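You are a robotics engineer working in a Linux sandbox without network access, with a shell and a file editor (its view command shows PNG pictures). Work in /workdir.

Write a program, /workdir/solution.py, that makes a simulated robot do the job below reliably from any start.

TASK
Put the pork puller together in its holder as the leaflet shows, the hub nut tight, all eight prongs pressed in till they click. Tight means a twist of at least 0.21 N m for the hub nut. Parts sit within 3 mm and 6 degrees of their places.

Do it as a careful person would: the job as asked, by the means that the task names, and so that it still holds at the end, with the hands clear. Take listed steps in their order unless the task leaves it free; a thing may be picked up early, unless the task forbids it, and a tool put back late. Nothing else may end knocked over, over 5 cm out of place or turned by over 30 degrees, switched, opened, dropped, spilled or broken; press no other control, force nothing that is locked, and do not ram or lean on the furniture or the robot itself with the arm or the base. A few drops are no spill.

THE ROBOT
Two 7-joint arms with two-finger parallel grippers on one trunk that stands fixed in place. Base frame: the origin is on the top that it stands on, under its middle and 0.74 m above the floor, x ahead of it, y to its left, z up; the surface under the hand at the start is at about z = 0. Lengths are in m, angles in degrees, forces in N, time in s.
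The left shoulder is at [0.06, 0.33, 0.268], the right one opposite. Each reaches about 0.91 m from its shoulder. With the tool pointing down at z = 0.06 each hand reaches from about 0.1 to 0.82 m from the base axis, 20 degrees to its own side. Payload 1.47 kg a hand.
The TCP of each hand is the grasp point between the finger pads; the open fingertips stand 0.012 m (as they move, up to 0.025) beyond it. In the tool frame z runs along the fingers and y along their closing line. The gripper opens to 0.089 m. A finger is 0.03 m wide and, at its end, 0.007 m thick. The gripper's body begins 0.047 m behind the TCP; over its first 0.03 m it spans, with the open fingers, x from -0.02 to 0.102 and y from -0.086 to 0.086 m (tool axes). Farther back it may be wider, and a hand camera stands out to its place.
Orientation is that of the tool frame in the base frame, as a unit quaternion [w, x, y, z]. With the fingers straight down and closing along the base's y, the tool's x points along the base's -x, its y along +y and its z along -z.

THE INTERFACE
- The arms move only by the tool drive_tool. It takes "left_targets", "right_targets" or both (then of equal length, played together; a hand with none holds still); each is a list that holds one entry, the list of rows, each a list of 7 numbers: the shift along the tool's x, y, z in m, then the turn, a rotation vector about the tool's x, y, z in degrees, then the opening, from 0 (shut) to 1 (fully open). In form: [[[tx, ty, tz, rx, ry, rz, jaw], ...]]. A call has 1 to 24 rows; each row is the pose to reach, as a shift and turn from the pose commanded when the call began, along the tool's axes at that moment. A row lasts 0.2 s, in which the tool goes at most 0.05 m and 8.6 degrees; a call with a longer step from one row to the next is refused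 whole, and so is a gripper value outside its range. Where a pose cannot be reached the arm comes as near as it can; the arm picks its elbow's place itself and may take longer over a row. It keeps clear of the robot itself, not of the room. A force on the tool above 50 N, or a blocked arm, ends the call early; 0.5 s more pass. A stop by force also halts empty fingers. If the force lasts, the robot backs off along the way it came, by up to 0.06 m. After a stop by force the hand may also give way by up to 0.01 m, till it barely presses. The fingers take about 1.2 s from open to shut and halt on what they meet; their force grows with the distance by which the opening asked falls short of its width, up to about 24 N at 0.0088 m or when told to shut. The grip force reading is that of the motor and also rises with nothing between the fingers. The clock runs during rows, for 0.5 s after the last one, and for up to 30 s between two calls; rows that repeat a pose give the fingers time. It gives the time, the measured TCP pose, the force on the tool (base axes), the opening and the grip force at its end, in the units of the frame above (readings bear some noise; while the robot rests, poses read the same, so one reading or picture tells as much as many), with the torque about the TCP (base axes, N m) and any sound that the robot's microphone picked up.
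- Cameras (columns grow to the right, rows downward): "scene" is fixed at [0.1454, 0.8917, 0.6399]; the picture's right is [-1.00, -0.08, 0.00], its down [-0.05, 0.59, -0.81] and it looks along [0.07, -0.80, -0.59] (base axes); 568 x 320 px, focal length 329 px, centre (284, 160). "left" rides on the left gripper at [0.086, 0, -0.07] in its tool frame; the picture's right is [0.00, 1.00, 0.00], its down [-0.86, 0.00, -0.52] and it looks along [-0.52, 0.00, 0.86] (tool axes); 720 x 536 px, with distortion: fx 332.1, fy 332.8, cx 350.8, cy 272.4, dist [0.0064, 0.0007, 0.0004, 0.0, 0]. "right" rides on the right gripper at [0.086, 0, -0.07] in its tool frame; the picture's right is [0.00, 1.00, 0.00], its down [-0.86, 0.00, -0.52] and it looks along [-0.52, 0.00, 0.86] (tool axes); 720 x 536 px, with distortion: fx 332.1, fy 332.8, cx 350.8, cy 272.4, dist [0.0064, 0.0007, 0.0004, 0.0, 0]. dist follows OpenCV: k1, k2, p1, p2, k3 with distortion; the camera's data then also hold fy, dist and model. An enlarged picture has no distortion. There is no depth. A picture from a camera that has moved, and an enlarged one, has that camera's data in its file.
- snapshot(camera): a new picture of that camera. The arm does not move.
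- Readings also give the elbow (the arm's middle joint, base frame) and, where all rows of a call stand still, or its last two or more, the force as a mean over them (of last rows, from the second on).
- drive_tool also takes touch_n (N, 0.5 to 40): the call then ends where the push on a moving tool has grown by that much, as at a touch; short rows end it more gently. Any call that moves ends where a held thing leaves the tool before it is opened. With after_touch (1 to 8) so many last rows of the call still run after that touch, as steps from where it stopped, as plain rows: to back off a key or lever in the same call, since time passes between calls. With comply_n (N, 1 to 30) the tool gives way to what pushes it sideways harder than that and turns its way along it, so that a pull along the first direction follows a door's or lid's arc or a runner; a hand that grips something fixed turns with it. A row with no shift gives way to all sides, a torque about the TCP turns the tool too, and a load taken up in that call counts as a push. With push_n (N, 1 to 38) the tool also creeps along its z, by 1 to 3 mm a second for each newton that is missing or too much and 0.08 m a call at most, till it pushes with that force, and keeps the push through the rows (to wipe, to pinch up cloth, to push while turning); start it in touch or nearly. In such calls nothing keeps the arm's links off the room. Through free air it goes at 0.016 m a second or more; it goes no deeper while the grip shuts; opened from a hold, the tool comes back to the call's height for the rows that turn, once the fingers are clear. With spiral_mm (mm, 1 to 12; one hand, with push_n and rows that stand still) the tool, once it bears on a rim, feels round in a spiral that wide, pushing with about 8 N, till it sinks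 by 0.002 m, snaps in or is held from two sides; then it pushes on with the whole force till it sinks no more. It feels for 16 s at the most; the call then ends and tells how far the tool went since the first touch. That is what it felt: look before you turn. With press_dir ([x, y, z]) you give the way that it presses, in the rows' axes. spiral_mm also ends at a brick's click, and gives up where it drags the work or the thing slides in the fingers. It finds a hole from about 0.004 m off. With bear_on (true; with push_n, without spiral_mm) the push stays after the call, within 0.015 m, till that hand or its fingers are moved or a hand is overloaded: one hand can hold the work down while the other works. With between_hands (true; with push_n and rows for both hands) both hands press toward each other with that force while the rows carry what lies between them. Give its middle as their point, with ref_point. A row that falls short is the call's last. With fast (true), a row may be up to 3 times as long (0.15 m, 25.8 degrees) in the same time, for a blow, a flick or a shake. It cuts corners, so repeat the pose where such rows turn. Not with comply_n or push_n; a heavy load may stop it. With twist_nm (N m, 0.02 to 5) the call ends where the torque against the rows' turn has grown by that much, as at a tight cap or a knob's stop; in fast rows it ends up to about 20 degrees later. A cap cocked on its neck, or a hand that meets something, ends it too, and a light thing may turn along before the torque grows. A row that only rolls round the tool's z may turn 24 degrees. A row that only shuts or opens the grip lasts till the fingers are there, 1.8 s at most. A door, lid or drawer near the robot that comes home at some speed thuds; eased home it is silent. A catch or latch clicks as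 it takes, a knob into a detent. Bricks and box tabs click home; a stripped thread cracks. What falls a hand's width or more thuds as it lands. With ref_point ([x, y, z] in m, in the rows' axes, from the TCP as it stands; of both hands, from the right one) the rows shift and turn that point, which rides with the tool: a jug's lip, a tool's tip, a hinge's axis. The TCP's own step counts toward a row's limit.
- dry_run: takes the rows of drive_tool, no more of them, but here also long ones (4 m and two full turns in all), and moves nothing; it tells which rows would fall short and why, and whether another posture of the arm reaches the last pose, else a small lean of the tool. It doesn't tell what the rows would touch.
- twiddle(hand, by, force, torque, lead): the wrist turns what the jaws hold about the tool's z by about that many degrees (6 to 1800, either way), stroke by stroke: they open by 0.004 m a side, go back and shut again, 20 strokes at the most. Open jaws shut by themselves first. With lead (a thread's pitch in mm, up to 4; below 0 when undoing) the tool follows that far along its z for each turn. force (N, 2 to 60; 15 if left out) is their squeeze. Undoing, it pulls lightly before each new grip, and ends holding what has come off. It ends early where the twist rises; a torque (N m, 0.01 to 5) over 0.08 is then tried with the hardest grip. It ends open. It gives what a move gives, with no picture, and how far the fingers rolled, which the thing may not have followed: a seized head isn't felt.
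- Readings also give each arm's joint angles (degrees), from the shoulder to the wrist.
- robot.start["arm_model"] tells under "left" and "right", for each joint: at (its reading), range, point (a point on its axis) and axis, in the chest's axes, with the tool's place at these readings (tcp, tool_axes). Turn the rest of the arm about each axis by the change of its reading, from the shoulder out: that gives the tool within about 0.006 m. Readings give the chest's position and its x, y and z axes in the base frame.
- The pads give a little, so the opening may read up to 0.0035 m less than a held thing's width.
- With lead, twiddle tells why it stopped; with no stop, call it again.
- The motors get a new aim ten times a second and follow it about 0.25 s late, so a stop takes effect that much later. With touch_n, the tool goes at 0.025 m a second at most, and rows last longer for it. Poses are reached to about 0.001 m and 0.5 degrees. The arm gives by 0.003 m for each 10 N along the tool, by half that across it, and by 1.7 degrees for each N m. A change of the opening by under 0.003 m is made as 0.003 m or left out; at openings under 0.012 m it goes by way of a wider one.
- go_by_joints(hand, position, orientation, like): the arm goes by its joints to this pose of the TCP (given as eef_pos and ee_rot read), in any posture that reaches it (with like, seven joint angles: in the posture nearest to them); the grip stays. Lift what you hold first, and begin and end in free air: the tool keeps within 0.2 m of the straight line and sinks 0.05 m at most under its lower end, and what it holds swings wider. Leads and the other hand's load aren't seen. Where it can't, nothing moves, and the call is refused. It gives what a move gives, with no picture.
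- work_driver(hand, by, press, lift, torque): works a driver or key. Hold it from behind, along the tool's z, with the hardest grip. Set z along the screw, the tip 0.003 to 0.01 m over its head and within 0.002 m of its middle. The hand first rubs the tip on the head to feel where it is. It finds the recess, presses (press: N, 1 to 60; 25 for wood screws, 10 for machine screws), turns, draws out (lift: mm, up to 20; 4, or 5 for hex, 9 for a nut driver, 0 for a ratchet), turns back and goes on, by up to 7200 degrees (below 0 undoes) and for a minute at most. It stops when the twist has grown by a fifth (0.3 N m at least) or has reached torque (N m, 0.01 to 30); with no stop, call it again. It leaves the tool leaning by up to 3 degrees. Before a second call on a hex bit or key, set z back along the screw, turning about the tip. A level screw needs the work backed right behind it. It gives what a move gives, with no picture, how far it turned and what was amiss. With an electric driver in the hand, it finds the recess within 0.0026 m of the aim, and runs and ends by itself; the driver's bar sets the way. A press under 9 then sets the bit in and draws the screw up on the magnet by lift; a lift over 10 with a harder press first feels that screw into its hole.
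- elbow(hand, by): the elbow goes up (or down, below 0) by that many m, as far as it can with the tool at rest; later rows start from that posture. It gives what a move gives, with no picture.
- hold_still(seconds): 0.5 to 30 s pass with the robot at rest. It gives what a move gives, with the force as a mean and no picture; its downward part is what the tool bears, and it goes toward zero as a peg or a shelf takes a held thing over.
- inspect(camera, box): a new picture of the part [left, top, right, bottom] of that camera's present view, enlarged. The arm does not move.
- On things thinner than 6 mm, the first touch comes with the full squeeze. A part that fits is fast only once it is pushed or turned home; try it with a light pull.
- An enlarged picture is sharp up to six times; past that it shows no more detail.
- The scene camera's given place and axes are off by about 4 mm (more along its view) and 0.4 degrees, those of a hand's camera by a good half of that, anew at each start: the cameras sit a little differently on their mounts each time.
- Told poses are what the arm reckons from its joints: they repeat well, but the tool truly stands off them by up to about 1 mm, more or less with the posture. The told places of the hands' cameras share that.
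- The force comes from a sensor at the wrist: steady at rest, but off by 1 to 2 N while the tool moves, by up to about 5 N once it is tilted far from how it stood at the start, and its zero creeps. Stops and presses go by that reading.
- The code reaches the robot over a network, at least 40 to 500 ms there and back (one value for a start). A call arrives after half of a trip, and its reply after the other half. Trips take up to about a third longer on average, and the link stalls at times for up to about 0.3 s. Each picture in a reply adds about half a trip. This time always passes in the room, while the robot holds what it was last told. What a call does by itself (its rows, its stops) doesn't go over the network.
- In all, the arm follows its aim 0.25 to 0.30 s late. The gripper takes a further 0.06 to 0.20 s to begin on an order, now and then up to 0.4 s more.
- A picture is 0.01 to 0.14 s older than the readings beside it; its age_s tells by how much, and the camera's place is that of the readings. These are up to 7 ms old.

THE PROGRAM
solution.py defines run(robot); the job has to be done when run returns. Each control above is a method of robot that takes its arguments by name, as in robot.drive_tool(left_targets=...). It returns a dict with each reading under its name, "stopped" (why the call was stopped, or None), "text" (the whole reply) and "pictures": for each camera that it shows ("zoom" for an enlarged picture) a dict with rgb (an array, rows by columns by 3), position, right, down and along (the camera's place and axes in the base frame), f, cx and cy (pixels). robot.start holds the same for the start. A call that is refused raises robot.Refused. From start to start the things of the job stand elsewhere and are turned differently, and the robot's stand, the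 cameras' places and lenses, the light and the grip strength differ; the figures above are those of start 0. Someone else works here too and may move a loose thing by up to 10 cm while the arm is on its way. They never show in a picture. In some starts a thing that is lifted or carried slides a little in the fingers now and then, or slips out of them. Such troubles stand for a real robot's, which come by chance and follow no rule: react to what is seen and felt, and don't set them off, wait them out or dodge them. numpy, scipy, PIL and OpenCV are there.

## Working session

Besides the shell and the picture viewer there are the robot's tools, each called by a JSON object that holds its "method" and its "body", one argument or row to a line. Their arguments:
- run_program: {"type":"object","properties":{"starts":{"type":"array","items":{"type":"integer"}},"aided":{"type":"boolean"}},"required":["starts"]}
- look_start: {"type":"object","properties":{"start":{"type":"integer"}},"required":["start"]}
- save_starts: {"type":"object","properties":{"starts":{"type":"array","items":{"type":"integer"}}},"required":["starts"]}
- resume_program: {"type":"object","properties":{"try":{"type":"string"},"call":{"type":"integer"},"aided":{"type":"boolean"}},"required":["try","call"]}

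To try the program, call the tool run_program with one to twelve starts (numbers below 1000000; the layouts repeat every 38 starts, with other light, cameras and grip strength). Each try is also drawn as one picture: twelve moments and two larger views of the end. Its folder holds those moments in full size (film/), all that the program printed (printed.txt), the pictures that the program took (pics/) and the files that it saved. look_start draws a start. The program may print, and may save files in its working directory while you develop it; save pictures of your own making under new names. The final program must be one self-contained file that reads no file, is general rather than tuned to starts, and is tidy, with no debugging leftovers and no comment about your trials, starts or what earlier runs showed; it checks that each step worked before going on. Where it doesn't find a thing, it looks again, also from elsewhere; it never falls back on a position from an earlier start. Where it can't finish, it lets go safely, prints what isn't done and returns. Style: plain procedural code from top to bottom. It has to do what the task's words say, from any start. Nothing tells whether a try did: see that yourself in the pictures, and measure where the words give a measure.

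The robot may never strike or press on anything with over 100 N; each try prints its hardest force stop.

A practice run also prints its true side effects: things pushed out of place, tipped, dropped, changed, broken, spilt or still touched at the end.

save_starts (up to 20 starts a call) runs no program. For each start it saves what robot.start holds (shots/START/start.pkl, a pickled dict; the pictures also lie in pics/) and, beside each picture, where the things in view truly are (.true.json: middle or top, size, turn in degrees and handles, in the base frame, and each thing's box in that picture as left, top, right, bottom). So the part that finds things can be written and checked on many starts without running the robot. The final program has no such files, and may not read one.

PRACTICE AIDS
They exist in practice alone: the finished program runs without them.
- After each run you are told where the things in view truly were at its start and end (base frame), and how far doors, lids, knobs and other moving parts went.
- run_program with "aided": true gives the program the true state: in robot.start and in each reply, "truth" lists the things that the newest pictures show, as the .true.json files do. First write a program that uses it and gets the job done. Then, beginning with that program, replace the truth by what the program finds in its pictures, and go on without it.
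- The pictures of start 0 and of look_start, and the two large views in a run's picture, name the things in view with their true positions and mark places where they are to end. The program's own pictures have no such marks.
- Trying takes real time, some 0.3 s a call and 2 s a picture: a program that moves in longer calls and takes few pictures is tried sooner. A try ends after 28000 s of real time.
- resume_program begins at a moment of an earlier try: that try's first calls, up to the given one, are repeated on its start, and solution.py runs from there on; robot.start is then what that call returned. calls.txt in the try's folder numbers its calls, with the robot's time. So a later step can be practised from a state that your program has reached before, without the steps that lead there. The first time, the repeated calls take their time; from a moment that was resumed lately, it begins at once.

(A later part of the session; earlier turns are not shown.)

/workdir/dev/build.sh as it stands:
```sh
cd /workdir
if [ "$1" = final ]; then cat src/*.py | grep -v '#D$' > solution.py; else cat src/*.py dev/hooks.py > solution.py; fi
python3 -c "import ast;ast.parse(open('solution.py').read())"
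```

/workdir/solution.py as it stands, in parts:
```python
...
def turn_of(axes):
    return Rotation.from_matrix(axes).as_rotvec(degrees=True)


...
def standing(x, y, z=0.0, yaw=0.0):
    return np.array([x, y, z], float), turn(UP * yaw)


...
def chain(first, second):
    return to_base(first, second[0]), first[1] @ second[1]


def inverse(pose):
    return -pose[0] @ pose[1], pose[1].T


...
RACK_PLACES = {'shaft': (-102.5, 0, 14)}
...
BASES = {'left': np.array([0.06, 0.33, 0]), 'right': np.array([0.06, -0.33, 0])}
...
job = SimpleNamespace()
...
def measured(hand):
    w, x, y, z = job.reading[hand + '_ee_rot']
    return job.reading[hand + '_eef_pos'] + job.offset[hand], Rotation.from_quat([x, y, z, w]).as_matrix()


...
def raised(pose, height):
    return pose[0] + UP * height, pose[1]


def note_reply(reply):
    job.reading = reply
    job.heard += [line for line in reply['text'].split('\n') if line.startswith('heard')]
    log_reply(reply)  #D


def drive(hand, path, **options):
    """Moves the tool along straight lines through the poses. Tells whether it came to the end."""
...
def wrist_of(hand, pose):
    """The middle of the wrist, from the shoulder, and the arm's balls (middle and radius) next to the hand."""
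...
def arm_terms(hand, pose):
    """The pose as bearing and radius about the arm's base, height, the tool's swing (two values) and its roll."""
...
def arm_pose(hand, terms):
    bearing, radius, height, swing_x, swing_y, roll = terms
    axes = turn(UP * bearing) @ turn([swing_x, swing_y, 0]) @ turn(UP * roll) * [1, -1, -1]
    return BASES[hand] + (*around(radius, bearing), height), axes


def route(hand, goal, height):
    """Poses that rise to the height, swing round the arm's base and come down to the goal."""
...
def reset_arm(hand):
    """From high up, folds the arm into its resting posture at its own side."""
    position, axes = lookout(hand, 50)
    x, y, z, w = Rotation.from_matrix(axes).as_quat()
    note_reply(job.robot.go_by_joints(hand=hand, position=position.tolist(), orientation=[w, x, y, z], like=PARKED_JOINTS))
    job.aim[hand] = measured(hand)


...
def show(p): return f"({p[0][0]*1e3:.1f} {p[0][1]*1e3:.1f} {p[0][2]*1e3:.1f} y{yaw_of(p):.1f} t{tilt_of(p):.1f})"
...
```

```bash
cd /workdir; cat runs/013_start1/log.txt | cut -c1-200 | sed -n 1,400p | awk 'NR>60' | head -190
```

```text
[111]    fit#11 v16 rack+ (160.7 -104.0 -0.0 y-78.4 t0.0) moved [-0.06 -0.22  0.  ] q0.51
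[111]    fit#12 v16 shaft (140.1 -3.6 14.0 y-78.4 t0.0) moved [-0.02 -0.03 -0.04] q0.51
[114]    truth gripped shaft: mine-true [-0.17 -0.82  0.  ] yaw -78.4/-78.0 tilt 0.0/0
[116]       . l n2 (139.4 -2.8 180.0 y-48.4 t179.9) err [-0.3   0.58  0.16] [-0.1   0.05 -0.11] F[ 0.   0.  -1.9] o11.9 J[ 18 -35  52 144  31  62   1] 
[116] travel left to [0.27 0.15 0.2 ] top 0.202 slack 2.0
[119]       . l n11 (269.7 150.0 202.5 y-59.7 t179.7) err [-0.34  0.31  0.  ] [-0.08 -0.36  0.42] F[ 0.1 -0.3 -1.6] o11.9 J[ 12 -42  24 154  17  66 -35] 
[119]    fit#13 v17 shaft (270.4 149.8 79.8 y-89.7 t0.5) moved [-0.07  0.43 -1.71] q0.63
[119]    slide [-0.63  0.11  1.71] [0.13 0.11 0.  ] q0.63
[119]    fit#14 v17 holder (269.9 149.5 -0.2 y-0.1 t0.0) moved [-0.18  0.26 -0.2 ] q0.85
[119]    truth above shaft: mine-true [-0.3  -0.03 -1.21] yaw -89.7/-90.0 tilt 0.5/1
[121]       . l n1 (270.1 149.1 179.0 y-60.3 t179.5) err [-0.21 -0.35  0.79] [-0.06  0.23 -0.16] F[-0.2 -0.1 -1.4] o11.9 J[ 13 -39  25 156  18  62 -35] 
[122]       . l n1 (270.2 149.3 178.2 y-60.3 t179.5) err [-0.11 -0.15 -0.01] [-0.06  0.23 -0.16] F[-0.1 -0.1 -1.4] o11.9 J[ 13 -39  25 156  18  61 -35] 
[124]       . l n1 (270.1 149.2 177.7 y-60.3 t179.8) err [-0.21 -0.25 -0.51] [ 0.22 -0.2  -0.16] F[-0.2 -0.1 -1.6] o11.9 J[ 13 -39  26 156  18  61 -35] 
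[126]       . l n2 (270.1 149.6 137.3 y-60.3 t179.8) err [-0.21  0.15  0.59] [ 0.22 -0.2  -0.16] F[-0.2 -0.3 -1.3] o11.9 J[ 13 -35  28 161  20  52 -35] 
[126]    depth 36.9 of 35.5
[129]       . l n2 (270.4 150.4 208.2 y-60.0 t179.8) err [ 0.19  0.87 -0.81] [-0.09  0.02  0.18] F[-0.1  0.  -0.1] o36.0 J[ 12 -42  24 152  17  67 -35] 
[129]    fit#15 v18 shaft (269.9 149.5 14.3 y-90.1 t0.1) moved [-0.04 -0.04 -1.67] q0.65
[129]    truth placed shaft: mine-true [-0.11 -0.49  0.  ] yaw -90.1/-90.0 tilt 0.0/0
[129] plan guard (np.float64(6.453025146065954), 'left', 0, 0, 315)
[133] travel left to [0.3  0.34 0.07] top 0.214 slack 0.9
[137]       . l n13 (295.0 344.9 74.3 y0.3 t179.9) err [-0.63 -0.01 -0.01] [-0.11 -0.    0.34] F[-0.2  0.   0.1] o62.1 J[-14 -32  15 173  13  38 -12] 
[137]    fit#16 v19 guard (293.4 345.0 -1.5 y0.0 t0.0) moved [-2.24  0.03 -1.5 ] q0.88
[140]       . l n1 (293.8 344.6 72.4 y0.2 t179.8) err [ 0.41 -0.35 -0.41] [-0.11 -0.11  0.23] F[-0.1  0.   0.1] o62.1 J[-14 -32  15 174  13  38 -12] 
[141]       . l n1 (293.8 344.6 72.4 y-0.3 t179.8) err [ 0.41 -0.35 -0.41] [-0.11 -0.11 -0.34] F[-0.2  0.1  0.1] o62.1 J[-14 -32  14 174  13  38 -12] 
[142]       . l n1 (293.0 345.2 73.6 y-0.3 t179.8) err [-0.39  0.25  0.79] [-0.11 -0.11 -0.34] F[-0.4 -0.1 -0.1] o62.1 J[-14 -33  14 174  13  38 -12] 
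[145]       . l n2 (293.0 344.6 32.4 y0.0 t179.7) err [-0.39 -0.35 -0.41] [-0.    0.34  0.  ] F[-0.1 -0.2  0.2] o62.1 J[-14 -20  16 175  13  24 -11] 
[145]    fit#17 v20 guard (293.5 345.2 -1.7 y0.0 t0.0) moved [ 0.06  0.26 -0.16] q0.90
[148]    truth gripped guard: mine-true [-0.54 -0.37 -1.66] yaw 0.0/153.0 tilt 0.0/0
[149]       . l n1 (292.5 344.4 62.1 y0.0 t179.7) err [-0.69 -0.37 -0.51] [-0.    0.17  0.  ] F[-0.1 -0.1 -0.9] o30.4 J[-14 -29  15 174  13  35 -11] 
[149] travel left to [0.27 0.15 0.24] top 0.236 slack 3.6
[152]       . l n11 (270.3 149.2 236.2 y-44.9 t179.7) err [ 0.53 -0.38 -0.06] [0.03 0.01 0.16] F[ 0.   0.2 -1. ] o29.6 J[  8 -44  26 148  18  73 -22] 
[152]    fit#18 v21 guard (270.6 148.7 201.6 y-44.9 t0.1) moved [ 0.18 -0.41 -0.32] q0.88
[152]    slide [0.37 0.13 0.31] [-0.08  0.14 -0.  ] q0.88
[152]    truth above guard: mine-true [-0.41 -0.24 -1.37] yaw -44.9/113.0 tilt 0.1/0
[154]       . l n1 (269.9 149.4 210.3 y-44.8 t179.7) err [ 0.28 -0.5  -0.27] [-0.12 -0.03  0.31] F[-0.1 -0.2 -0.5] o29.6 J[  7 -43  28 152  20  69 -23] 
[156]       . l n1 (270.0 149.9 210.0 y-44.8 t179.7) err [ 0.38 -0.   -0.57] [-0.12 -0.03  0.31] F[ 0.  -0.2 -0.9] o29.6 J[  7 -43  28 152  20  69 -23] 
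[160]       . l n2 (269.8 150.7 132.8 y-45.2 t179.3) err [0.18 0.8  0.23] [ 0.41 -0.25 -0.1 ] F[-0.1 -0.3 -0.8] o29.6 J[  8 -36  33 161  23  53 -23] 
[160]    depth 73.8 of 98.0
[163]       . l n2 (269.9 150.3 208.9 y-45.3 t179.4) err [ 0.19 -0.    0.21] [ 0.01 -0.29 -0.16] F[ 0.1 -0.2  0.2] o51.9 J[  7 -44  28 152  20  69 -23] 
[163]    fit#19 v22 guard (269.4 149.2 72.6 y-45.1 t0.2) moved [-0.45 -0.27 -1.41] q0.92
[163]    truth placed guard: mine-true [-0.11 -0.49 -0.  ] yaw -45.1/112.0 tilt 0.0/0
[163] plan sleeve (np.float64(3.017998893031478), 'left', 0, 30, 315)
[163] travel left to [0.42 0.6  0.07] top 0.235 slack 2.0
[171]       . l n23 (417.9 598.4 74.9 y29.9 t179.8) err [0.02 0.63 0.09] [-0.06  0.22 -0.09] F[0.  0.  0.4] o51.9 J[-34  10  -2 132   0  37  -7] 
[171]    fit#20 v23 sleeve (417.2 598.2 -0.9 y0.0 t0.0) moved [-0.67  0.41 -0.95] q0.85
[173]       . l n1 (417.3 598.2 73.5 y29.9 t179.8) err [ 0.09  0.02 -0.36] [-0.06  0.22 -0.09] F[ 0.  -0.1  0.1] o51.9 J[-34  10  -2 132   0  37  -7] 
[175]       . l n1 (417.3 598.1 38.0 y29.9 t179.8) err [ 0.09 -0.08  0.14] [-0.06  0.22 -0.09] F[ 0.1 -0.2  0.3] o51.9 J[-37  15   1 133   0  31  -6] 
[175]    fit#21 v24 sleeve (416.7 598.3 -1.4 y0.0 t0.0) moved [-0.5   0.09 -0.42] q0.86
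[177]       . l n1 (417.2 597.7 36.7 y29.9 t179.8) err [ 0.49 -0.57 -0.74] [-0.06  0.22 -0.09] F[ 0.  -0.3  0.1] o51.9 J[-37  15   1 133   0  31  -6] 
[179]       . l n1 (416.3 598.2 37.5 y29.9 t179.6) err [-0.41 -0.07  0.06] [ 0.39 -0.13 -0.09] F[ 0.1 -0.2 -0.1] o51.9 J[-37  14   1 134  -1  30  -6] 
[181]    truth gripped sleeve: mine-true [-0.47 -0.37 -1.36] yaw 0.0/15.0 tilt 0.0/0
[182]       . l n1 (415.9 598.6 67.4 y30.4 t179.6) err [-0.6   0.37 -0.07] [ 0.   -0.24  0.43] F[ 0.1 -0.1  0. ] o22.9 J[-37  10   1 133   0  35  -6] 
[182] travel left to [0.27 0.15 0.24] top 0.241 slack 0.7
[187]       . l n18 (269.0 150.2 241.1 y-44.7 t179.5) err [-0.6   0.47  0.04] [-0.04 -0.11  0.04] F[ 0.  -0.3 -0.1] o22.9 J[  9 -45  25 148  18  73 -22] 
[187]    fit#22 v25 sleeve (270.3 149.2 202.2 y-75.0 t0.2) moved [ 0.91 -0.72  0.12] q0.78
[187]    slide [ 1.13 -0.12 -0.11] [ 0.02  0.06 -0.  ] q0.78
[187]    fit#23 v25 shaft (269.6 149.5 16.0 y-90.1 t0.0) moved [-0.28 -0.04 -0.05] q0.66
[187]    truth above sleeve: mine-true [-0.77  0.25 -0.85] yaw -75.0/-61.0 tilt 0.2/0
[189]       . l n1 (269.0 150.8 215.4 y-44.6 t179.5) err [0.47 0.35 0.45] [-0.07 -0.17  0.14] F[-0.1 -0.4 -0.1] o22.9 J[  9 -44  26 152  19  69 -22] 
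[190]       . l n1 (268.1 150.3 215.5 y-44.6 t179.5) err [-0.43 -0.15  0.55] [-0.07 -0.17  0.14] F[-0.1 -0.4 -0.1] o22.9 J[ 10 -44  26 152  19  69 -22] 
[194]       . l n3 (268.6 150.6 133.9 y-45.1 t179.6) err [0.07 0.15 0.95] [-0.03 -0.06 -0.43] F[ 0.  -0.6  1.8] o22.9 J[ 10 -37  32 161  23  52 -23] 
[194]    depth 77.0 of 76.0
[198]       . l n2 (268.5 150.8 207.1 y-45.0 t179.6) err [-0.06  0.28 -0.33] [-0.02 -0.03 -0.11] F[ 0.1 -0.4  0. ] o42.0 J[  9 -44  27 153  20  68 -23] 
[198]    fit#24 v26 sleeve (269.7 149.4 94.5 y-75.1 t0.1) moved [ 0.   -0.09 -1.48] q0.91
[198]    truth placed sleeve: mine-true [-0.31 -0.47  0.  ] yaw -75.1/-61.0 tilt 0.0/0
[198] plan disc (np.float64(6.946839151740138), 'left', 0, 45, 315)
[200] travel left to [0.21 0.61 0.07] top 0.235 slack 5.4
[206]       . l n21 (212.8 610.3 75.2 y45.5 t179.6) err [-1.76 -0.24  0.6 ] [0.23 0.34 0.3 ] F[-0.1 -0.1  0.1] o36.8 J[-46 -12 -15 158  -7  33 -10] 
[206]    fit#25 v27 disc (213.4 611.1 -0.1 y0.1 t0.0) moved [-1.14  0.51 -0.13] q0.68
[208]       . l n1 (213.2 611.2 75.0 y45.0 t179.9) err [-0.22  0.15  0.53] [-0.11 -0.04 -0.07] F[ 0.  -0.5 -0.1] o36.8 J[-45 -12 -16 158  -6  33 -11] 
[211]       . l n2 (213.2 610.8 32.6 y45.0 t179.9) err [-0.22 -0.25  1.13] [-0.04  0.11 -0.07] F[-0.1 -0.7  0.7] o36.8 J[-44  -3 -17 159  -2  23 -14] STOP
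[212]       . l n2 (213.3 610.7 92.8 y45.0 t180.0) err [ 0.1 -0.1  0.2] [ 0.04 -0.11  0.  ] F[ 0.1 -0.4 -0.2] o36.8 J[-45 -15 -16 157  -7  37 -10] 
[212] plan disc (np.float64(7.026900123267802), 'left', 0, 45, 315)
[212] travel left to [0.21 0.61 0.07] top 0.074 slack 5.4
[214]       . l n1 (213.7 611.5 74.6 y45.0 t179.7) err [0.28 0.45 0.13] [-0.26  0.02 -0.07] F[ 0.3 -0.2  0. ] o36.8 J[-45 -12 -17 158  -6  33 -11] 
[214]    fit#26 v28 disc (213.6 611.2 -0.1 y0.1 t0.0) moved [0.17 0.11 0.07] q0.69
[216]       . l n1 (212.9 610.7 74.4 y45.0 t179.9) err [-0.7  -0.46 -0.14] [-0.11 -0.04 -0.09] F[ 0.  -0.5  0.1] o36.8 J[-45 -12 -17 158  -6  33 -11] 
[217]       . l n1 (213.8 611.5 74.4 y45.0 t179.9) err [ 0.2   0.34 -0.14] [-0.11 -0.04 -0.09] F[ 0.1 -0.5  0.1] o36.8 J[-45 -12 -17 158  -6  33 -11] 
[220]       . l n2 (213.5 611.4 32.7 y45.3 t179.9) err [-0.1   0.24  1.16] [ 0.04 -0.11  0.17] F[-0.9 -0.6  2.9] o36.8 J[-43  -3 -18 159  -2  23 -14] 
[220]    fit#27 v29 disc (213.3 611.4 -0.3 y0.1 t0.0) moved [-0.3   0.23 -0.23] q0.66
[222]       . l n1 (213.4 611.5 32.6 y45.3 t179.9) err [0.1  0.11 1.29] [ 0.04 -0.11  0.18] F[-1.5 -2.4  6.6] o36.8 J[-43  -3 -18 159  -2  23 -14] 
[224]    truth gripped disc: mine-true [-0.96 -0.3  -0.44] yaw 0.1/-180.0 tilt 0.0/0
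[225]       . l n1 (212.8 610.6 60.1 y45.3 t180.0) err [-0.55 -0.84 -1.85] [-0.02  0.05  0.09] F[ 0.1 -0.5 -2.3] o28.1 J[-44  -9 -17 159  -5  29 -11] 
[225] travel left to [0.27 0.15 0.23] top 0.235 slack 1.4
[230]       . l n20 (270.8 148.0 233.1 y-45.0 t179.8) err [ 0.19 -0.52 -2.09] [ 0.    0.3  -0.12] F[ 0.2 -0.3 -2.5] o28.1 J[ 11 -43  24 149  17  72 -20] 
[230]    fit#28 v30 disc (271.8 147.6 199.9 y-90.1 t0.2) moved [ 2.13 -1.44 -0.04] q0.71
[230]    slide [ 2.48 -0.47  0.04] [ 0.05  0.12 -0.14] q0.71
[230]    truth above disc: mine-true [-0.12 -0.42 -0.28] yaw -90.1/90.0 tilt 0.2/0
[233]       . l n1 (269.3 150.3 207.7 y-45.0 t179.9) err [ 0.76  0.38 -1.52] [0.05 0.14 0.02] F[ 0.1 -0.3 -2.3] o28.1 J[ 11 -42  25 153  18  67 -21] 
[234]       . l n1 (268.5 149.6 209.4 y-44.9 t179.8) err [-0.04 -0.32  0.18] [-0.05  0.18  0.12] F[ 0.1 -0.4 -2.4] o28.1 J[ 12 -42  25 152  18  68 -20] 
[237]       . l n2 (268.9 149.7 165.0 y-44.9 t179.5) err [ 0.36 -0.22  1.78] [ 0.39 -0.25  0.12] F[-0.1 -0.3 -2.1] o28.1 J[ 12 -39  27 158  19  59 -20] STOP
[237]    depth 40.2 of 40.0
[240]       . l n2 (269.0 150.3 209.8 y-44.9 t179.5) err [ 0.1  0.6 -0.2] [ 0. -0.  0.] F[ 0.  -0.2  0. ] o37.7 J[ 12 -42  24 152  17  68 -20] 
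[240]    fit#29 v31 disc (269.8 149.1 131.9 y-90.0 t0.1) moved [ 0.11 -0.46 -0.14] q0.72
[240]    truth placed disc: mine-true [-0.31  0.53 -0.15] yaw -90.1/90.0 tilt 0.0/0
[240] plan nut (np.float64(7.532005805037741), 'left', 0, 15, 315)
[244] travel left to [0.44 0.42 0.07] top 0.235 slack 16.4
[248]       . l n17 (442.0 418.4 73.0 y14.9 t179.6) err [ 0.93 -0.13 -1.6 ] [-0.16  0.33 -0.07] F[ 0.2 -0.1  0.1] o56.3 J[-19   1   6 144   0  34   2] 
[248]    fit#30 v32 nut (441.0 418.5 -0.5 y0.0 t0.0) moved [-0.06 -0.02 -0.47] q0.64
[250]       . l n1 (441.8 417.9 73.2 y14.9 t179.7) err [ 0.79 -0.61 -0.93] [-0.14  0.21 -0.07] F[ 0.2 -0.3  0. ] o56.3 J[-19   1   6 144   0  34   2] 
[252]       . l n1 (440.8 418.5 74.7 y14.9 t179.7) err [-0.21 -0.01  0.57] [ 0.14 -0.21 -0.07] F[ 0.1 -0.2 -0.1] o56.3 J[-19   1   6 144   0  34   2] 
[255]       . l n2 (440.7 417.9 28.0 y14.9 t179.8) err [-0.31 -0.61 -0.13] [ 0.13 -0.1  -0.07] F[ 0.1 -0.4 -0.1] o56.3 J[-19   8   6 145  -2  25   4] 
[255]    fit#31 v33 nut (441.2 418.2 -0.5 y0.0 t0.0) moved [ 0.19 -0.3  -0.02] q0.59
[258]    truth gripped nut: mine-true [ 0.28 -0.98 -0.49] yaw -0.0/54.0 tilt 0.0/0
[259]       . l n1 (440.3 417.9 58.1 y14.9 t179.8) err [-0.56 -0.31  0.03] [-0.29  0.02 -0.03] F[ 0.3 -0.3 -0.7] o27.5 J[-19   3   6 145   0  31   2] 
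[259] travel left to [0.27 0.15 0.23] top 0.231 slack 1.6
[263]       . l n14 (268.8 150.1 230.4 y-45.2 t179.5) err [-0.43  0.22 -0.29] [ 0.04 -0.24 -0.03] F[ 0.5 -0.5 -0.8] o27.5 J[ 13 -43  22 150  16  71 -20] 
[263]    fit#32 v34 nut (270.2 149.5 201.5 y-60.1 t0.3) moved [ 0.87 -0.26 -0.2 ] q0.70
[263]    slide [ 0.8  -0.42  0.2 ] [ 0.04 -0.02 -0.  ] q0.70
[263]    fit#33 v34 shaft (269.6 149.9 16.0 y-90.1 t0.0) moved [-0.04  0.46  0.08] q0.38
[263]    truth above nut: mine-true [ 0.21 -0.51 -1.49] yaw -60.1/-5.0 tilt 0.3/0
[265]       . l n1 (268.5 150.8 204.7 y-45.0 t179.8) err [ 0.18  0.13 -0.19] [0.07 0.01 0.12] F[ 0.3 -0.2 -0.8] o27.5 J[ 14 -42  23 153  17  66 -19] 
[266]       . l n1 (268.7 150.9 194.9 y-45.0 t179.8) err [0.38 0.23 0.51] [0.07 0.01 0.12] F[ 0.2 -0.2 -0.8] o27.5 J[ 14 -41  24 155  17  64 -19] 
[266]    depth 6.0 of 4.5
[269]       . l n1 (268.5 151.0 220.7 y-45.0 t179.6) err [-0.01  0.22  0.05] [ 0.09 -0.15  0.06] F[ 0.2 -0.4 -0.2] o41.5 J[ 14 -43  22 151  16  69 -19] 
[269]    fit#34 v35 nut (270.0 149.4 162.6 y-60.1 t0.1) moved [ 0.34 -0.6  -4.91] q0.75
[269]    truth placed nut: mine-true [-0.36  0.03  4.5 ] yaw -60.1/-2.0 tilt 0.0/0
[269] travel left to [0.27 0.15 0.22] top 0.221 slack 2.2
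[271]       . l n1 (269.3 150.0 221.0 y-40.9 t179.8) err [-0.32  0.   -0.1 ] [-0.15 -0.07 -0.21] F[ 0.1 -0.3  0. ] o41.5 J[ 11 -43  24 151  17  70 -17] 
[273]       . l n1 (269.3 150.1 221.0 y-41.0 t179.8) err [-0.32  0.1  -0.1 ] [-0.15 -0.07 -0.32] F[ 0.1 -0.3  0.1] o41.5 J[ 11 -43  24 151  17  70 -17] 
[275]       . l n1 (270.0 149.8 195.1 y-40.5 t179.7) err [ 0.38 -0.2  -1.  ] [0.12 0.32 0.15] F[ 0.2 -0.2  0. ] o41.5 J[ 12 -41  25 154  18  65 -16] 
[341]    twiddle : 1120.0 strokes: 7(269.6 150.1 192.7 y98.8 t179.2)
[403]    twiddle : 900.0 strokes: 6(270.5 151.8 190.5 y98.3 t179.0)
[429]    ! stopped: the twist at the wrist rose to the torque asked for
[429]    twiddle : 133.0 strokes: 3 stopped: the twist at the wrist rose to the torque asked for(271.4 151.7 190.4 y170.0 t178.5)
[430]       . l n1 (270.9 151.5 225.3 y170.0 t178.4) err [-0.5 -0.2 -0.1] [-0.12 -0.1   0.  ] F[ 0.  -0.2  0. ] o42.0 J[  85  -51  -36  150  -27   75 -123] 
[430]    fit#35 v36 nut (269.8 149.4 155.5 y-60.1 t0.1) moved [ 0.14 -0.62 -0.53] q0.69
[430]    truth placed nut: mine-true [-0.36  0.03  0.  ] yaw -60.1/-19.0 tilt 0.0/0
[430]    fit#36 v37 disc (270.6 149.0 132.0 y-89.5 t0.0) moved [ 0.86 -0.57 -0.05] q0.67
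[430]    truth placed disc: mine-true [-1.31 -0.47 -0.15] yaw -90.1/90.0 tilt 0.0/0
[430] plan short prong 1 (np.float64(18.599548650891634), 'left', 0, 315, 45)
[436] travel left to [ 0.12 -0.07  0.11] top 0.224 slack 1.8
[441]       . l n23 (134.6 -66.4 208.2 y-126.1 t179.8) err [ 10.83   6.92 100.22] [ 0.05  0.16 -2.71] F[-0.1 -0.1  0.1] o31.9 J[ 94 -11 -14 132  -3  59 -44] 
[442]       . l n2 (134.3 -66.1 268.0 y-126.1 t179.8) err [-0.3  0.3 -0.2] [-0. -0. -0.] F[ 0.  -0.2 -0.1] o31.9 J[ 96 -14 -15 124  -4  69 -43] 
[442] plan short prong 1 (np.float64(18.599548650891634), 'left', 0, 315, 45)
[442] travel left to [ 0.12 -0.07  0.11] top 0.236 slack 2.0
[446]       . l n5 (131.9 -67.2 236.3 y-125.6 t179.8) err [  8.13   6.12 128.32] [ 0.05  0.16 -2.19] F[-0.1 -0.1  0.4] o31.9 J[ 96 -13 -15 128  -3  64 -42] 
[447]       . l n2 (132.1 -66.7 296.6 y-125.6 t179.9) err [0.2 0.5 0.3] [-0.1  -0.05  0.  ] F[-0.2 -0.2  0.1] o31.9 J[ 95 -14 -13 120  -3  73 -42] 
[447] plan short prong 1 (np.float64(18.599548650891634), 'left', 0, 315, 45)
[447] travel left to [ 0.12 -0.07  0.11] top 0.259 slack 2.0
[451]       . l n5 (130.2 -68.9 248.2 y-125.1 t179.7) err [  6.43   4.42 140.22] [ 0.15  0.21 -1.68] F[ 0.  -0.1  0.3] o31.9 J[ 94 -13 -13 127  -3  65 -42] 
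[452]       . l n2 (130.3 -68.4 308.3 y-125.1 t179.9) err [0.1 0.5 0.1] [-0.2  -0.11  0.  ] F[ 0.  -0.1  0.2] o31.9 J[ 97 -14 -15 118  -3  75 -41] 
[452] end real 361s cpu 32s
```

```bash
cd /workdir; tail -25 runs/013_start1/calls.txt | cut -c1-150; ls runs/013_start1 | grep -v -E "^(view|fit)"; cat runs/013_start1/printed.txt | tail; grep -rn "dry_run" --include=*.py dev | head -5; grep -rhn -i "would\|dry" runs/00*/printed.txt | head -12 | cut -c1-400
```

```text
120 257.5 s drive_tool
121 258.9 s drive_tool
122 262.9 s drive_tool
123 263.4 s inspect
124 265.1 s drive_tool
125 266.5 s drive_tool
126 268.1 s drive_tool
127 269.3 s drive_tool
128 269.8 s inspect
129 271.4 s drive_tool
130 272.6 s drive_tool
131 274.6 s drive_tool
132 340.6 s twiddle
133 403.1 s twiddle
134 428.6 s twiddle
135 429.9 s drive_tool
136 430.4 s inspect
137 431.2 s inspect
138 435.5 s drive_tool
139 440.8 s drive_tool
140 442.2 s drive_tool
141 445.7 s drive_tool
142 447.2 s drive_tool
143 450.7 s drive_tool
144 452.1 s drive_tool
calls.txt
film
film.png
log.txt
pics
printed.txt
solution.py
the fingers met something on the way down to the disc
the left hand did not get where it was sent
the left hand did not get where it was sent
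the left hand did not get where it was sent
1:[{'name': 'drive shaft', 'centre': [0.304, -0.128, 0.092], 'size': [0.024, 0.024, 0.156], 'yaw': -105.0, 'tilt': 0, 'foot_top_z': [0.014, 0.17]}, {'name': 'splash guard', 'centre': [0.316, 0.209, 0.011], 'size': [0.156, 0.156, 0.022], 'yaw': 164.0, 'tilt': 0, 'foot_top_z': [0.0, 0.022]}, {'name': 'spacer sleeve', 'centre': [0.346, 0.391, 0.018], 'size': [0.024, 0.024, 0.036], 'yaw': 82.0, 'tilt'
44:{'stopped': None, 'text': 'right hand would fall short: row 1 (row 1: joint 2, 4 at its end (1 is at the shoulder); short by 0.046 m and 0.0 degrees; another posture of the arm reaches the last pose)', 'right hand would fall short': 'row 1 (row 1: joint 2, 4 at its end (1 is at the shoulder); short by 0.046 m and 0.0 degrees; another posture of the arm reaches the last pose)', 'truth': [{'name'
24:0 0.2 0.11 [-91. 172.  99.]  row 2 (row 2: the arm would meet the robot's body; short by 0.026 m and 0.0 degrees; no clear posture reaches the last pose from here; it doe
28:0 0.08 0.11 [-120.  196.  104.]  row 2 (row 2: the arm would meet the robot's body; short by 0.147 m and 0.0 degrees; no clear posture reaches the last pose from here; it doe
32:0 0.03 0.11 [-115.  203.   91.]  row 2 (row 2: the arm would meet the robot's body; short by 0.197 m and 0.0 degrees; no clear posture reaches the last pose from here; it doe
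41:10 0.08 0.11 [-75. 187.  77.]  row 2 (row 2: the arm would meet the robot's body; short by 0.036 m and 0.0 degrees; another posture of the arm reaches the last pose)
45:10 0.03 0.11 [-60. 192.  58.]  row 2 (row 2: the arm would meet the robot's body; short by 0.085 m and 0.0 degrees; no clear posture reaches the last pose from here; it doe
```

```bash
cd /workdir; cat > dev/probe1.py <<'EOF'

def dry(hand, path):
    steps = [chain(inverse(job.aim[hand]), stop) for stop in path]
    rows = [[*shift, *turn_of(axes), job.jaw[hand]] for shift, axes in steps]
    return job.robot.dry_run(**{hand + '_targets': [np.round(rows, 6).tolist()]})
def _run(robot):
    job.robot, job.reading, job.heard, job.pace, job.wall = robot, robot.start, [], 0.04, 0.72
    job.poses, job.racked, job.calibrated, job.held, job.hand = {}, list(RACK_PLACES), [], None, None
    job.offset = {hand: np.zeros(3) for hand in BASES}
    job.jaw = {hand: 1 for hand in BASES}
    job.aim = {hand: measured(hand) for hand in BASES}
    for hand in BASES:
        drive(hand, [raised(job.aim[hand], 0.38 - job.aim[hand][0][2])])
    for hand in BASES:
        reset_arm(hand)
    hand='left'
    for roll in (0, 90, -90):
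      for x in (0.08, 0.12, 0.16, 0.20):
        for y in (0.15, 0.07, 0, -0.07, -0.15, -0.25):
            goal = arm_terms(hand, standing(x, y, 0.06)); goal[3:] = 0, 0, roll
            start = arm_terms(hand, job.aim[hand])
            top = goal.copy(); top[2] = 0.3
            path = [arm_pose(hand, start + (top - start) * k / 8) for k in range(1, 9)] + [arm_pose(hand, top + (goal - top) * k / 6) for k in range(1, 7)]
            t=time.time(); r = dry(hand, path)
            print(roll, x, y, f'{time.time()-t:.1f}', wrist_of(hand, path[-1])[1][3].round(3), {k: v for k, v in r.items() if k not in ('text', 'truth', 'stopped', 'pictures')} or r['text'])
EOF
sh dev/build.sh; cat dev/probe1.py >> solution.py
```

```text
(no output)
```

{"method": "run_program", "body": {
  "starts": [1]
}}

```text
start 1: the program ran to its end; ended at 45 s after 76 calls; force stops 0; side effects: none; picture: runs/014_start1/film.png
truly, at the start (base frame, m): drive shaft middle [0.14, -0.003, 0.092], turned -78.0 degrees; splash guard middle [0.294, 0.345, 0.011], turned 153.0 degrees; spacer sleeve middle [0.417, 0.599, 0.018], turned 15.0 degrees; prong disc middle [0.214, 0.612, 0.012], turned -180.0 degrees; hub nut middle [0.441, 0.419, 0.009], turned 54.0 degrees; long prong middle [0.183, -0.061, 0.054], turned -78.0 degrees; long prong middle [0.192, -0.108, 0.054], turned -78.0 degrees; long prong middle [0.202, -0.155, 0.054], turned -78.0 degrees; long prong middle [0.211, -0.202, 0.054], turned -78.0 degrees; leaflet middle [0.592, 0.164, 0.133], turned -89.0 degrees; drying rack middle [0.161, -0.103, 0.022], turned -78.0 degrees
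truly, at the end (base frame, m): drive shaft middle [0.14, -0.003, 0.092], turned -78.0 degrees; splash guard middle [0.294, 0.345, 0.011], turned 153.0 degrees; spacer sleeve middle [0.417, 0.599, 0.018], turned 15.0 degrees; prong disc middle [0.214, 0.612, 0.012], turned -180.0 degrees; hub nut middle [0.441, 0.419, 0.009], turned 54.0 degrees; long prong middle [0.183, -0.061, 0.054], turned -78.0 degrees; long prong middle [0.192, -0.108, 0.054], turned -78.0 degrees; long prong middle [0.202, -0.155, 0.054], turned -78.0 degrees; long prong middle [0.211, -0.202, 0.054], turned -78.0 degrees
the last pose)"}
-90 0.16 0 1.7 [0.14 0.07 0.31] {'left hand would fall short': "row 7, 8, 9, 10, 11, 12, 13, 14 (row 7: the arm would meet the robot's body; short by 0.015 m and 56.0 degrees; another posture of the arm reaches the last pose)"}
-90 0.16 -0.07 1.7 [0.14 0.   0.31] {'left hand would fall short': "row 7, 8, 9, 10, 11, 12, 13, 14 (row 7: the arm would meet the robot's body; short by 0.019 m and 60.0 degrees; another posture of the arm reaches the last pose)"}
-90 0.16 -0.15 1.8 [ 0.14 -0.08  0.31] {'left hand would fall short': "row 7, 8, 9, 10, 11, 12, 13, 14 (row 7: the arm would meet the robot's body; short by 0.024 m and 61.0 degrees; another posture of the arm reaches the last pose)"}
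-90 0.16 -0.25 1.6 [ 0.15 -0.17  0.31] {'left hand would fall short': 'row 7, 8, 9, 10, 11, 12, 13, 14 (row 7: joint 7 at its end (1 is at the shoulder); short by 0.032 m and 68.0 degrees; no clear posture reaches the last pose from here; it does with the tool turned by [-12.0, 9.0, 0.0] degrees about the base axes)'}
-90 0.2 0.15 1.8 [0.15 0.21 0.31] {'left hand would fall short': "row 8, 9, 10, 11, 12, 13, 14 (row 8: the arm would meet the robot's body; short by 0.005 m and 33.0 degrees; another posture of the arm reaches the last pose)"}
-90 0.2 0.07 1.8 [0.16 0.14 0.31] {'left hand would fall short': "row 8, 9, 10, 11, 12, 13, 14 (row 8: the arm would meet the robot's body; short by 0.009 m and 39.0 degrees; another posture of the arm reaches the last pose)"}
-90 0.2 0 2.0 [0.17 0.07 0.31] {'left hand would fall short': "row 8, 9, 10, 11, 12, 13, 14 (row 8: the arm would meet the robot's body; short by 0.013 m and 49.0 degrees; another posture of the arm reaches the last pose)"}
-90 0.2 -0.07 2.0 [0.17 0.   0.31] {'left hand would fall short': "row 7, 8, 9, 10, 11, 12, 13, 14 (row 7: the arm would meet the robot's body; short by 0.019 m and 58.0 degrees; another posture of the arm reaches the last pose)"}
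-90 0.2 -0.15 1.6 [ 0.18 -0.08  0.31] {'left hand would fall short': 'row 7, 8, 9, 10, 11, 12, 13, 14 (row 7: joint 7 at its end (1 is at the shoulder); short by 0.02 m and 52.0 degrees; another posture of the arm reaches the last pose)'}
-90 0.2 -0.25 1.7 [ 0.18 -0.18  0.31] {'left hand would fall short': 'row 7, 8, 9, 10, 11, 12, 13, 14 (row 7: joint 7 at its end (1 is at the shoulder); short by 0.031 m and 70.0 degrees; no clear posture reaches the last pose from here; it does with the tool turned by [-15.0, -4.0, 0.0] degrees about the base axes)'}
```

```bash
cd /workdir; cut -c1-210 runs/014_start1/printed.txt | sed -e 's/left hand would fall short//' -e 's/another posture of the arm reaches the last pose/OTHER/' -e 's/no clear posture reaches.*/NONE/' -e "s/the arm would meet the robot's body/BODY/" | sed -E 's/row ([0-9]+)(, [0-9]+)*/r\1/' | head -56; tail -5 runs/014_start1/calls.txt
```

```text
0 0.08 0.15 1.0 [0.07 0.23 0.31] {'every row is in reach': ''}
0 0.08 0.07 1.1 [0.07 0.15 0.31] {'every row is in reach': ''}
0 0.08 0 1.1 [0.07 0.08 0.31] {'': "r13 (row 13: BODY; short by 0.026 m and 0.0 degrees; NONE
0 0.08 -0.07 1.4 [0.08 0.01 0.31] {'': 'r9 (row 9: the arm would meet the other arm; short by 0.02 m and 0.0 degrees; another posture of the arm reaches the last
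0 0.08 -0.15 1.2 [ 0.08 -0.07  0.31] {'': 'r8 (row 8: the arm would meet the other arm; short by 0.045 m and 6.0 degrees; NONE
0 0.08 -0.25 1.3 [ 0.08 -0.17  0.31] {'': 'r8 (row 8: the arm would meet the other arm; short by 0.132 m and 14.0 degrees; NONE
0 0.12 0.15 0.9 [0.1  0.22 0.31] {'every row is in reach': ''}
0 0.12 0.07 0.3 [0.1  0.14 0.31] {'every row is in reach': ''}
0 0.12 0 0.4 [0.11 0.07 0.31] {'every row is in reach': ''}
0 0.12 -0.07 0.4 [0.11 0.01 0.31] {'every row is in reach': ''}
0 0.12 -0.15 1.4 [ 0.11 -0.07  0.31] {'': 'r8 (row 8: the arm would meet the other arm; short by 0.017 m and 2.0 degrees; another posture of the arm reaches t
0 0.12 -0.25 1.3 [ 0.11 -0.17  0.31] {'': 'r8 (row 8: the arm would meet the other arm; short by 0.096 m and 10.0 degrees; NONE
0 0.16 0.15 1.2 [0.12 0.22 0.31] {'every row is in reach': ''}
0 0.16 0.07 0.4 [0.13 0.14 0.31] {'every row is in reach': ''}
0 0.16 0 0.5 [0.14 0.07 0.31] {'every row is in reach': ''}
0 0.16 -0.07 0.4 [0.14 0.   0.31] {'every row is in reach': ''}
0 0.16 -0.15 1.6 [ 0.14 -0.08  0.31] {'': 'r9 (row 9: the arm would meet the other arm; short by 0.033 m and 0.0 degrees; another posture of the arm reaches the 
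0 0.16 -0.25 1.3 [ 0.15 -0.17  0.31] {'': 'r8 (row 8: the arm would meet the other arm; short by 0.06 m and 6.0 degrees; NONE
0 0.2 0.15 0.9 [0.15 0.21 0.31] {'every row is in reach': ''}
0 0.2 0.07 0.3 [0.16 0.14 0.31] {'every row is in reach': ''}
0 0.2 0 0.3 [0.17 0.07 0.31] {'every row is in reach': ''}
0 0.2 -0.07 0.3 [0.17 0.   0.31] {'every row is in reach': ''}
0 0.2 -0.15 0.3 [ 0.18 -0.08  0.31] {'every row is in reach': ''}
0 0.2 -0.25 1.3 [ 0.18 -0.18  0.31] {'': 'r8 (row 8: the arm would meet the other arm; short by 0.023 m and 2.0 degrees; NONE
90 0.08 0.15 0.8 [0.07 0.23 0.31] {'every row is in reach': ''}
90 0.08 0.07 1.3 [0.07 0.15 0.31] {'every row is in reach': ''}
90 0.08 0 0.4 [0.07 0.08 0.31] {'every row is in reach': ''}
90 0.08 -0.07 0.3 [0.08 0.01 0.31] {'every row is in reach': ''}
90 0.08 -0.15 1.2 [ 0.08 -0.07  0.31] {'': 'r8 (row 8: the arm would meet the other arm; short by 0.049 m and 2.0 degrees; NONE
90 0.08 -0.25 1.3 [ 0.08 -0.17  0.31] {'': 'r8 (row 8: the arm would meet the other arm; short by 0.104 m and 5.0 degrees; NONE
90 0.12 0.15 1.0 [0.1  0.22 0.31] {'every row is in reach': ''}
90 0.12 0.07 1.1 [0.1  0.14 0.31] {'every row is in reach': ''}
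90 0.12 0 0.4 [0.11 0.07 0.31] {'every row is in reach': ''}
90 0.12 -0.07 0.4 [0.11 0.01 0.31] {'every row is in reach': ''}
90 0.12 -0.15 1.2 [ 0.11 -0.07  0.31] {'': 'r8 (row 8: the arm would meet the other arm; short by 0.02 m and 1.0 degrees; another posture of the arm reaches t
90 0.12 -0.25 1.6 [ 0.11 -0.17  0.31] {'': 'r8 (row 8: the arm would meet the other arm; short by 0.065 m and 3.0 degrees; NONE
90 0.16 0.15 1.7 [0.12 0.22 0.31] {'every row is in reach': ''}
90 0.16 0.07 0.3 [0.13 0.14 0.31] {'every row is in reach': ''}
90 0.16 0 0.4 [0.14 0.07 0.31] {'every row is in reach': ''}
90 0.16 -0.07 0.4 [0.14 0.   0.31] {'every row is in reach': ''}
90 0.16 -0.15 0.5 [ 0.14 -0.08  0.31] {'every row is in reach': ''}
90 0.16 -0.25 1.4 [ 0.15 -0.17  0.31] {'': 'r8 (row 8: the arm would meet the other arm; short by 0.019 m and 1.0 degrees; NONE
90 0.2 0.15 0.9 [0.15 0.21 0.31] {'every row is in reach': ''}
90 0.2 0.07 0.3 [0.16 0.14 0.31] {'every row is in reach': ''}
90 0.2 0 0.3 [0.17 0.07 0.31] {'every row is in reach': ''}
90 0.2 -0.07 0.3 [0.17 0.   0.31] {'every row is in reach': ''}
90 0.2 -0.15 0.3 [ 0.18 -0.08  0.31] {'every row is in reach': ''}
90 0.2 -0.25 1.6 [ 0.18 -0.18  0.31] {'': 'r10 (row 10: the arm would meet the other arm; short by 0.019 m and 0.0 degrees; NONE
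-90 0.08 0.15 1.8 [0.07 0.23 0.31] {'': "r7 (row 7: BODY; short by 0.004 m and 22.0 degrees; another posture of the arm reac
-90 0.08 0.07 1.7 [0.07 0.15 0.31] {'': "r7 (row 7: BODY; short by 0.009 m and 37.0 degrees; another posture of the arm reac
-90 0.08 0 1.7 [0.07 0.08 0.31] {'': "r7 (row 7: BODY; short by 0.015 m and 51.0 degrees; NONE
-90 0.08 -0.07 1.8 [0.08 0.01 0.31] {'': "r7 (row 7: BODY; short by 0.021 m and 62.0 degrees; another posture of the arm rea
-90 0.08 -0.15 2.1 [ 0.08 -0.07  0.31] {'': "r7 (row 7: BODY; short by 0.027 m and 67.0 degrees; NONE
-90 0.08 -0.25 1.7 [ 0.08 -0.17  0.31] {'': 'r7 (row 7: joint 7 at its end (1 is at the shoulder); short by 0.032 m and 67.0 degrees; no clear posture reac
-90 0.12 0.15 2.1 [0.1  0.22 0.31] {'': "r7 (row 7: BODY; short by 0.006 m and 37.0 degrees; another posture of the arm reac
-90 0.12 0.07 1.8 [0.1  0.14 0.31] {'': "r7 (row 7: BODY; short by 0.01 m and 46.0 degrees; another posture of the arm reach
72 43.3 s dry_run
73 43.8 s dry_run
74 44.2 s dry_run
75 44.7 s dry_run
76 45.2 s dry_run
```

```bash
cd /workdir; cat > dev/probe1.py <<'EOF'

def dry(hand, path):
    steps = [chain(inverse(job.aim[hand]), stop) for stop in path]
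    rows = [[*shift, *turn_of(axes), job.jaw[hand]] for shift, axes in steps]
    return job.robot.dry_run(**{hand + '_targets': [np.round(rows, 6).tolist()]})
def _run(robot):
    job.robot, job.reading, job.heard, job.pace, job.wall = robot, robot.start, [], 0.04, 0.72
    job.poses, job.racked, job.calibrated, job.held, job.hand = {}, list(RACK_PLACES), [], None, None
    job.offset = {hand: np.zeros(3) for hand in BASES}
    job.jaw = {hand: 1 for hand in BASES}
    job.aim = {hand: measured(hand) for hand in BASES}
    print(robot.start['arm_model'])
    for hand in BASES:
        drive(hand, [raised(job.aim[hand], 0.38 - job.aim[hand][0][2])])
    for hand in BASES:
        reset_arm(hand)
    drive('right', route('right', arm_pose('right', [-55, 0.42, 0.37, 0, 0, 0]), 0.37))
    print('right', job.reading['right_joint angles'], job.reading['right_elbow'])
    hand='left'
    for x, y, z, roll in [(0.14, 0, 0.25, -40), (0.27, 0.15, 0.25, 0), (0.124, -0.073, 0.21, -46), (0.27,0.15,0.25,90), (0.2, 0.6, 0.21, -90), (0.2,0.2,0.21,0),(0.2,-0.2,0.21,0), (0.3,0.3,0.21,130)]:
        goal = arm_terms(hand, standing(x, y, z)); goal[3:] = 0, 0, roll
        ok = drive(hand, route(hand, arm_pose(hand, goal), 0.25))
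        print(x, y, z, roll, ok, job.reading['left_joint angles'], job.reading['left_elbow'], show(measured(hand)), job.reading['time_s'])
        note_reply(robot.elbow(hand=hand, by=0.2))
        print('   elbow', job.reading['left_joint angles'], job.reading['left_elbow'], show(measured(hand)), job.reading['time_s'], job.reading['text'].split('\n')[-1], job.reading['stopped'])
        r = dry(hand, [raised(job.aim[hand], -0.15)])
        print('   ', r['text'][:200])
EOF
sh dev/build.sh; cat dev/probe1.py >> solution.py
```

```text
(no output)
```

{"method": "run_program", "body": {
  "starts": [1]
}}

```text
start 1: the program ran to its end; ended at 79 s after 33 calls; force stops 0; side effects: none; picture: runs/015_start1/film.png
truly, at the start (base frame, m): drive shaft middle [0.14, -0.003, 0.092], turned -78.0 degrees; splash guard middle [0.294, 0.345, 0.011], turned 153.0 degrees; spacer sleeve middle [0.417, 0.599, 0.018], turned 15.0 degrees; prong disc middle [0.214, 0.612, 0.012], turned -180.0 degrees; hub nut middle [0.441, 0.419, 0.009], turned 54.0 degrees; long prong middle [0.183, -0.061, 0.054], turned -78.0 degrees; long prong middle [0.192, -0.108, 0.054], turned -78.0 degrees; long prong middle [0.202, -0.155, 0.054], turned -78.0 degrees; long prong middle [0.211, -0.202, 0.054], turned -78.0 degrees; leaflet middle [0.592, 0.164, 0.133], turned -89.0 degrees; drying rack middle [0.161, -0.103, 0.022], turned -78.0 degrees
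truly, at the end (base frame, m): drive shaft middle [0.14, -0.003, 0.092], turned -78.0 degrees; splash guard middle [0.294, 0.345, 0.011], turned 153.0 degrees; spacer sleeve middle [0.417, 0.599, 0.018], turned 15.0 degrees; prong disc middle [0.214, 0.612, 0.012], turned -180.0 degrees; hub nut middle [0.441, 0.419, 0.009], turned 54.0 degrees; long prong middle [0.183, -0.061, 0.054], turned -78.0 degrees; long prong middle [0.192, -0.108, 0.054], turned -78.0 degrees; long prong middle [0.202, -0.155, 0.054], turned -78.0 degrees; long prong middle [0.211, -0.202, 0.054], turned -78.0 degrees; short prong middle [0.124, -0.073, 0.043], turned -78.0 degrees; short prong middle [0.133, -0.12, 0.043], turned -78.0 degrees; short prong middle [0.143, -0.167, 0.043], turned -78.0 degrees; short prong middle [0.153, -0.214, 0.043], turned -78.0 degrees; leaflet middle [0.592, 0.164, 0.133], turned -89.0 degrees
st axes: [[1.0, 0.0, 0.0], [0.0, 1.0, 0.0], [0.0, 0.0, 1.0]] None
    every row is in reach
0.27 0.15 0.25 0 True [23.3, -41.8, 13.7, 147.8, 9.7, 73.4, -9.5] [-0.089, 0.3809, 0.52] (269.5 150.4 249.3 y-40.2 t179.8) 24.0
   elbow [23.3, -41.7, 13.7, 147.7, 9.6, 73.4, -9.5] [-0.089, 0.3811, 0.5208] (269.5 150.4 249.1 y-40.4 t179.9) 25.3 chest axes: [[1.0, 0.0, 0.0], [0.0, 1.0, 0.0], [0.0, 0.0, 1.0]] None
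    every row is in reach
0.124 -0.073 0.21 -46 True [49.4, -12.1, 30.1, 131.3, 7.0, 59.6, -51.5] [0.0289, 0.3259, 0.564] (123.5 -72.5 208.7 y-126.8 t179.8) 29.8
   elbow [49.4, -12.2, 30.0, 131.3, 7.0, 59.6, -51.5] [0.0289, 0.3259, 0.564] (123.8 -72.3 209.1 y-126.8 t179.9) 31.1 chest axes: [[1.0, 0.0, 0.0], [0.0, 1.0, 0.0], [0.0, 0.0, 1.0]] None
    every row is in reach
0.27 0.15 0.25 90 True [7.3, -45.5, 25.9, 147.0, 18.9, 76.2, 70.6] [-0.1181, 0.33, 0.507] (269.8 149.6 249.8 y49.2 t179.9) 38.7
   elbow [28.0, -40.9, 10.0, 147.6, 6.9, 73.0, 82.6] [-0.079, 0.3941, 0.523] (270.3 149.7 250.0 y49.0 t179.9) 40.3 chest axes: [[1.0, 0.0, 0.0], [0.0, 1.0, 0.0], [0.0, 0.0, 1.0]] None
    every row is in reach
0.2 0.6 0.21 -90 True [8.8, -63.8, -54.1, 145.1, -46.8, 86.5, -46.3] [-0.1799, 0.4101, 0.425] (200.6 599.9 210.3 y-27.4 t179.9) 51.1
   elbow [-43.7, -33.9, -16.8, 149.3, -10.4, 63.8, -80.7] [-0.0382, 0.257, 0.5389] (200.4 599.6 210.1 y-27.5 t179.9) 53.1 chest axes: [[1.0, 0.0, 0.0], [0.0, 1.0, 0.0], [0.0, 0.0, 1.0]] None
    every row is in reach
0.2 0.2 0.21 0 True [0.4, -73.7, 30.8, 162.2, 29.1, 89.0, -33.7] [-0.209, 0.3051, 0.3942] (199.9 199.8 209.4 y-43.1 t179.6) 61.7
   elbow [24.6, -64.5, 14.2, 163.8, 12.9, 80.4, -14.4] [-0.166, 0.4191, 0.44] (200.0 200.3 209.9 y-43.1 t179.8) 63.3 chest axes: [[1.0, -0.0001, 0.0], [0.0001, 1.0, 0.0], [0.0, 0.0, 1.0]] None
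    every row is in reach
0.2 -0.2 0.21 0 False [36.1, 16.4, 43.7, 97.5, -11.9, 70.9, 8.4] [0.1352, 0.231, 0.5381] (205.8 -187.9 250.9 y-74.1 t179.8) 67.7
   elbow [36.0, 16.3, 43.7, 97.7, -11.8, 70.8, 8.4] [0.135, 0.2311, 0.539] (206.1 -187.5 250.9 y-74.1 t180.0) 69.0 chest axes: [[1.0, 0.0, 0.0], [0.0, 1.0, 0.0], [0.0, 0.0, 1.0]] None
    every row is in reach
0.3 0.3 0.21 130 True [-13.4, -49.5, 17.4, 157.8, 14.0, 71.2, 116.3] [-0.122, 0.271, 0.496] (300.9 299.9 208.4 y122.9 t179.7) 77.3
   elbow [-3.9, -48.1, 9.3, 158.1, 7.5, 70.0, 122.6] [-0.1229, 0.3091, 0.5022] (300.7 300.3 208.8 y122.9 t179.8) 78.7 chest axes: [[1.0, 0.0, 0.0], [0.0, 1.0, 0.0], [0.0, 0.0, 1.0]] None
    every row is in reach
```

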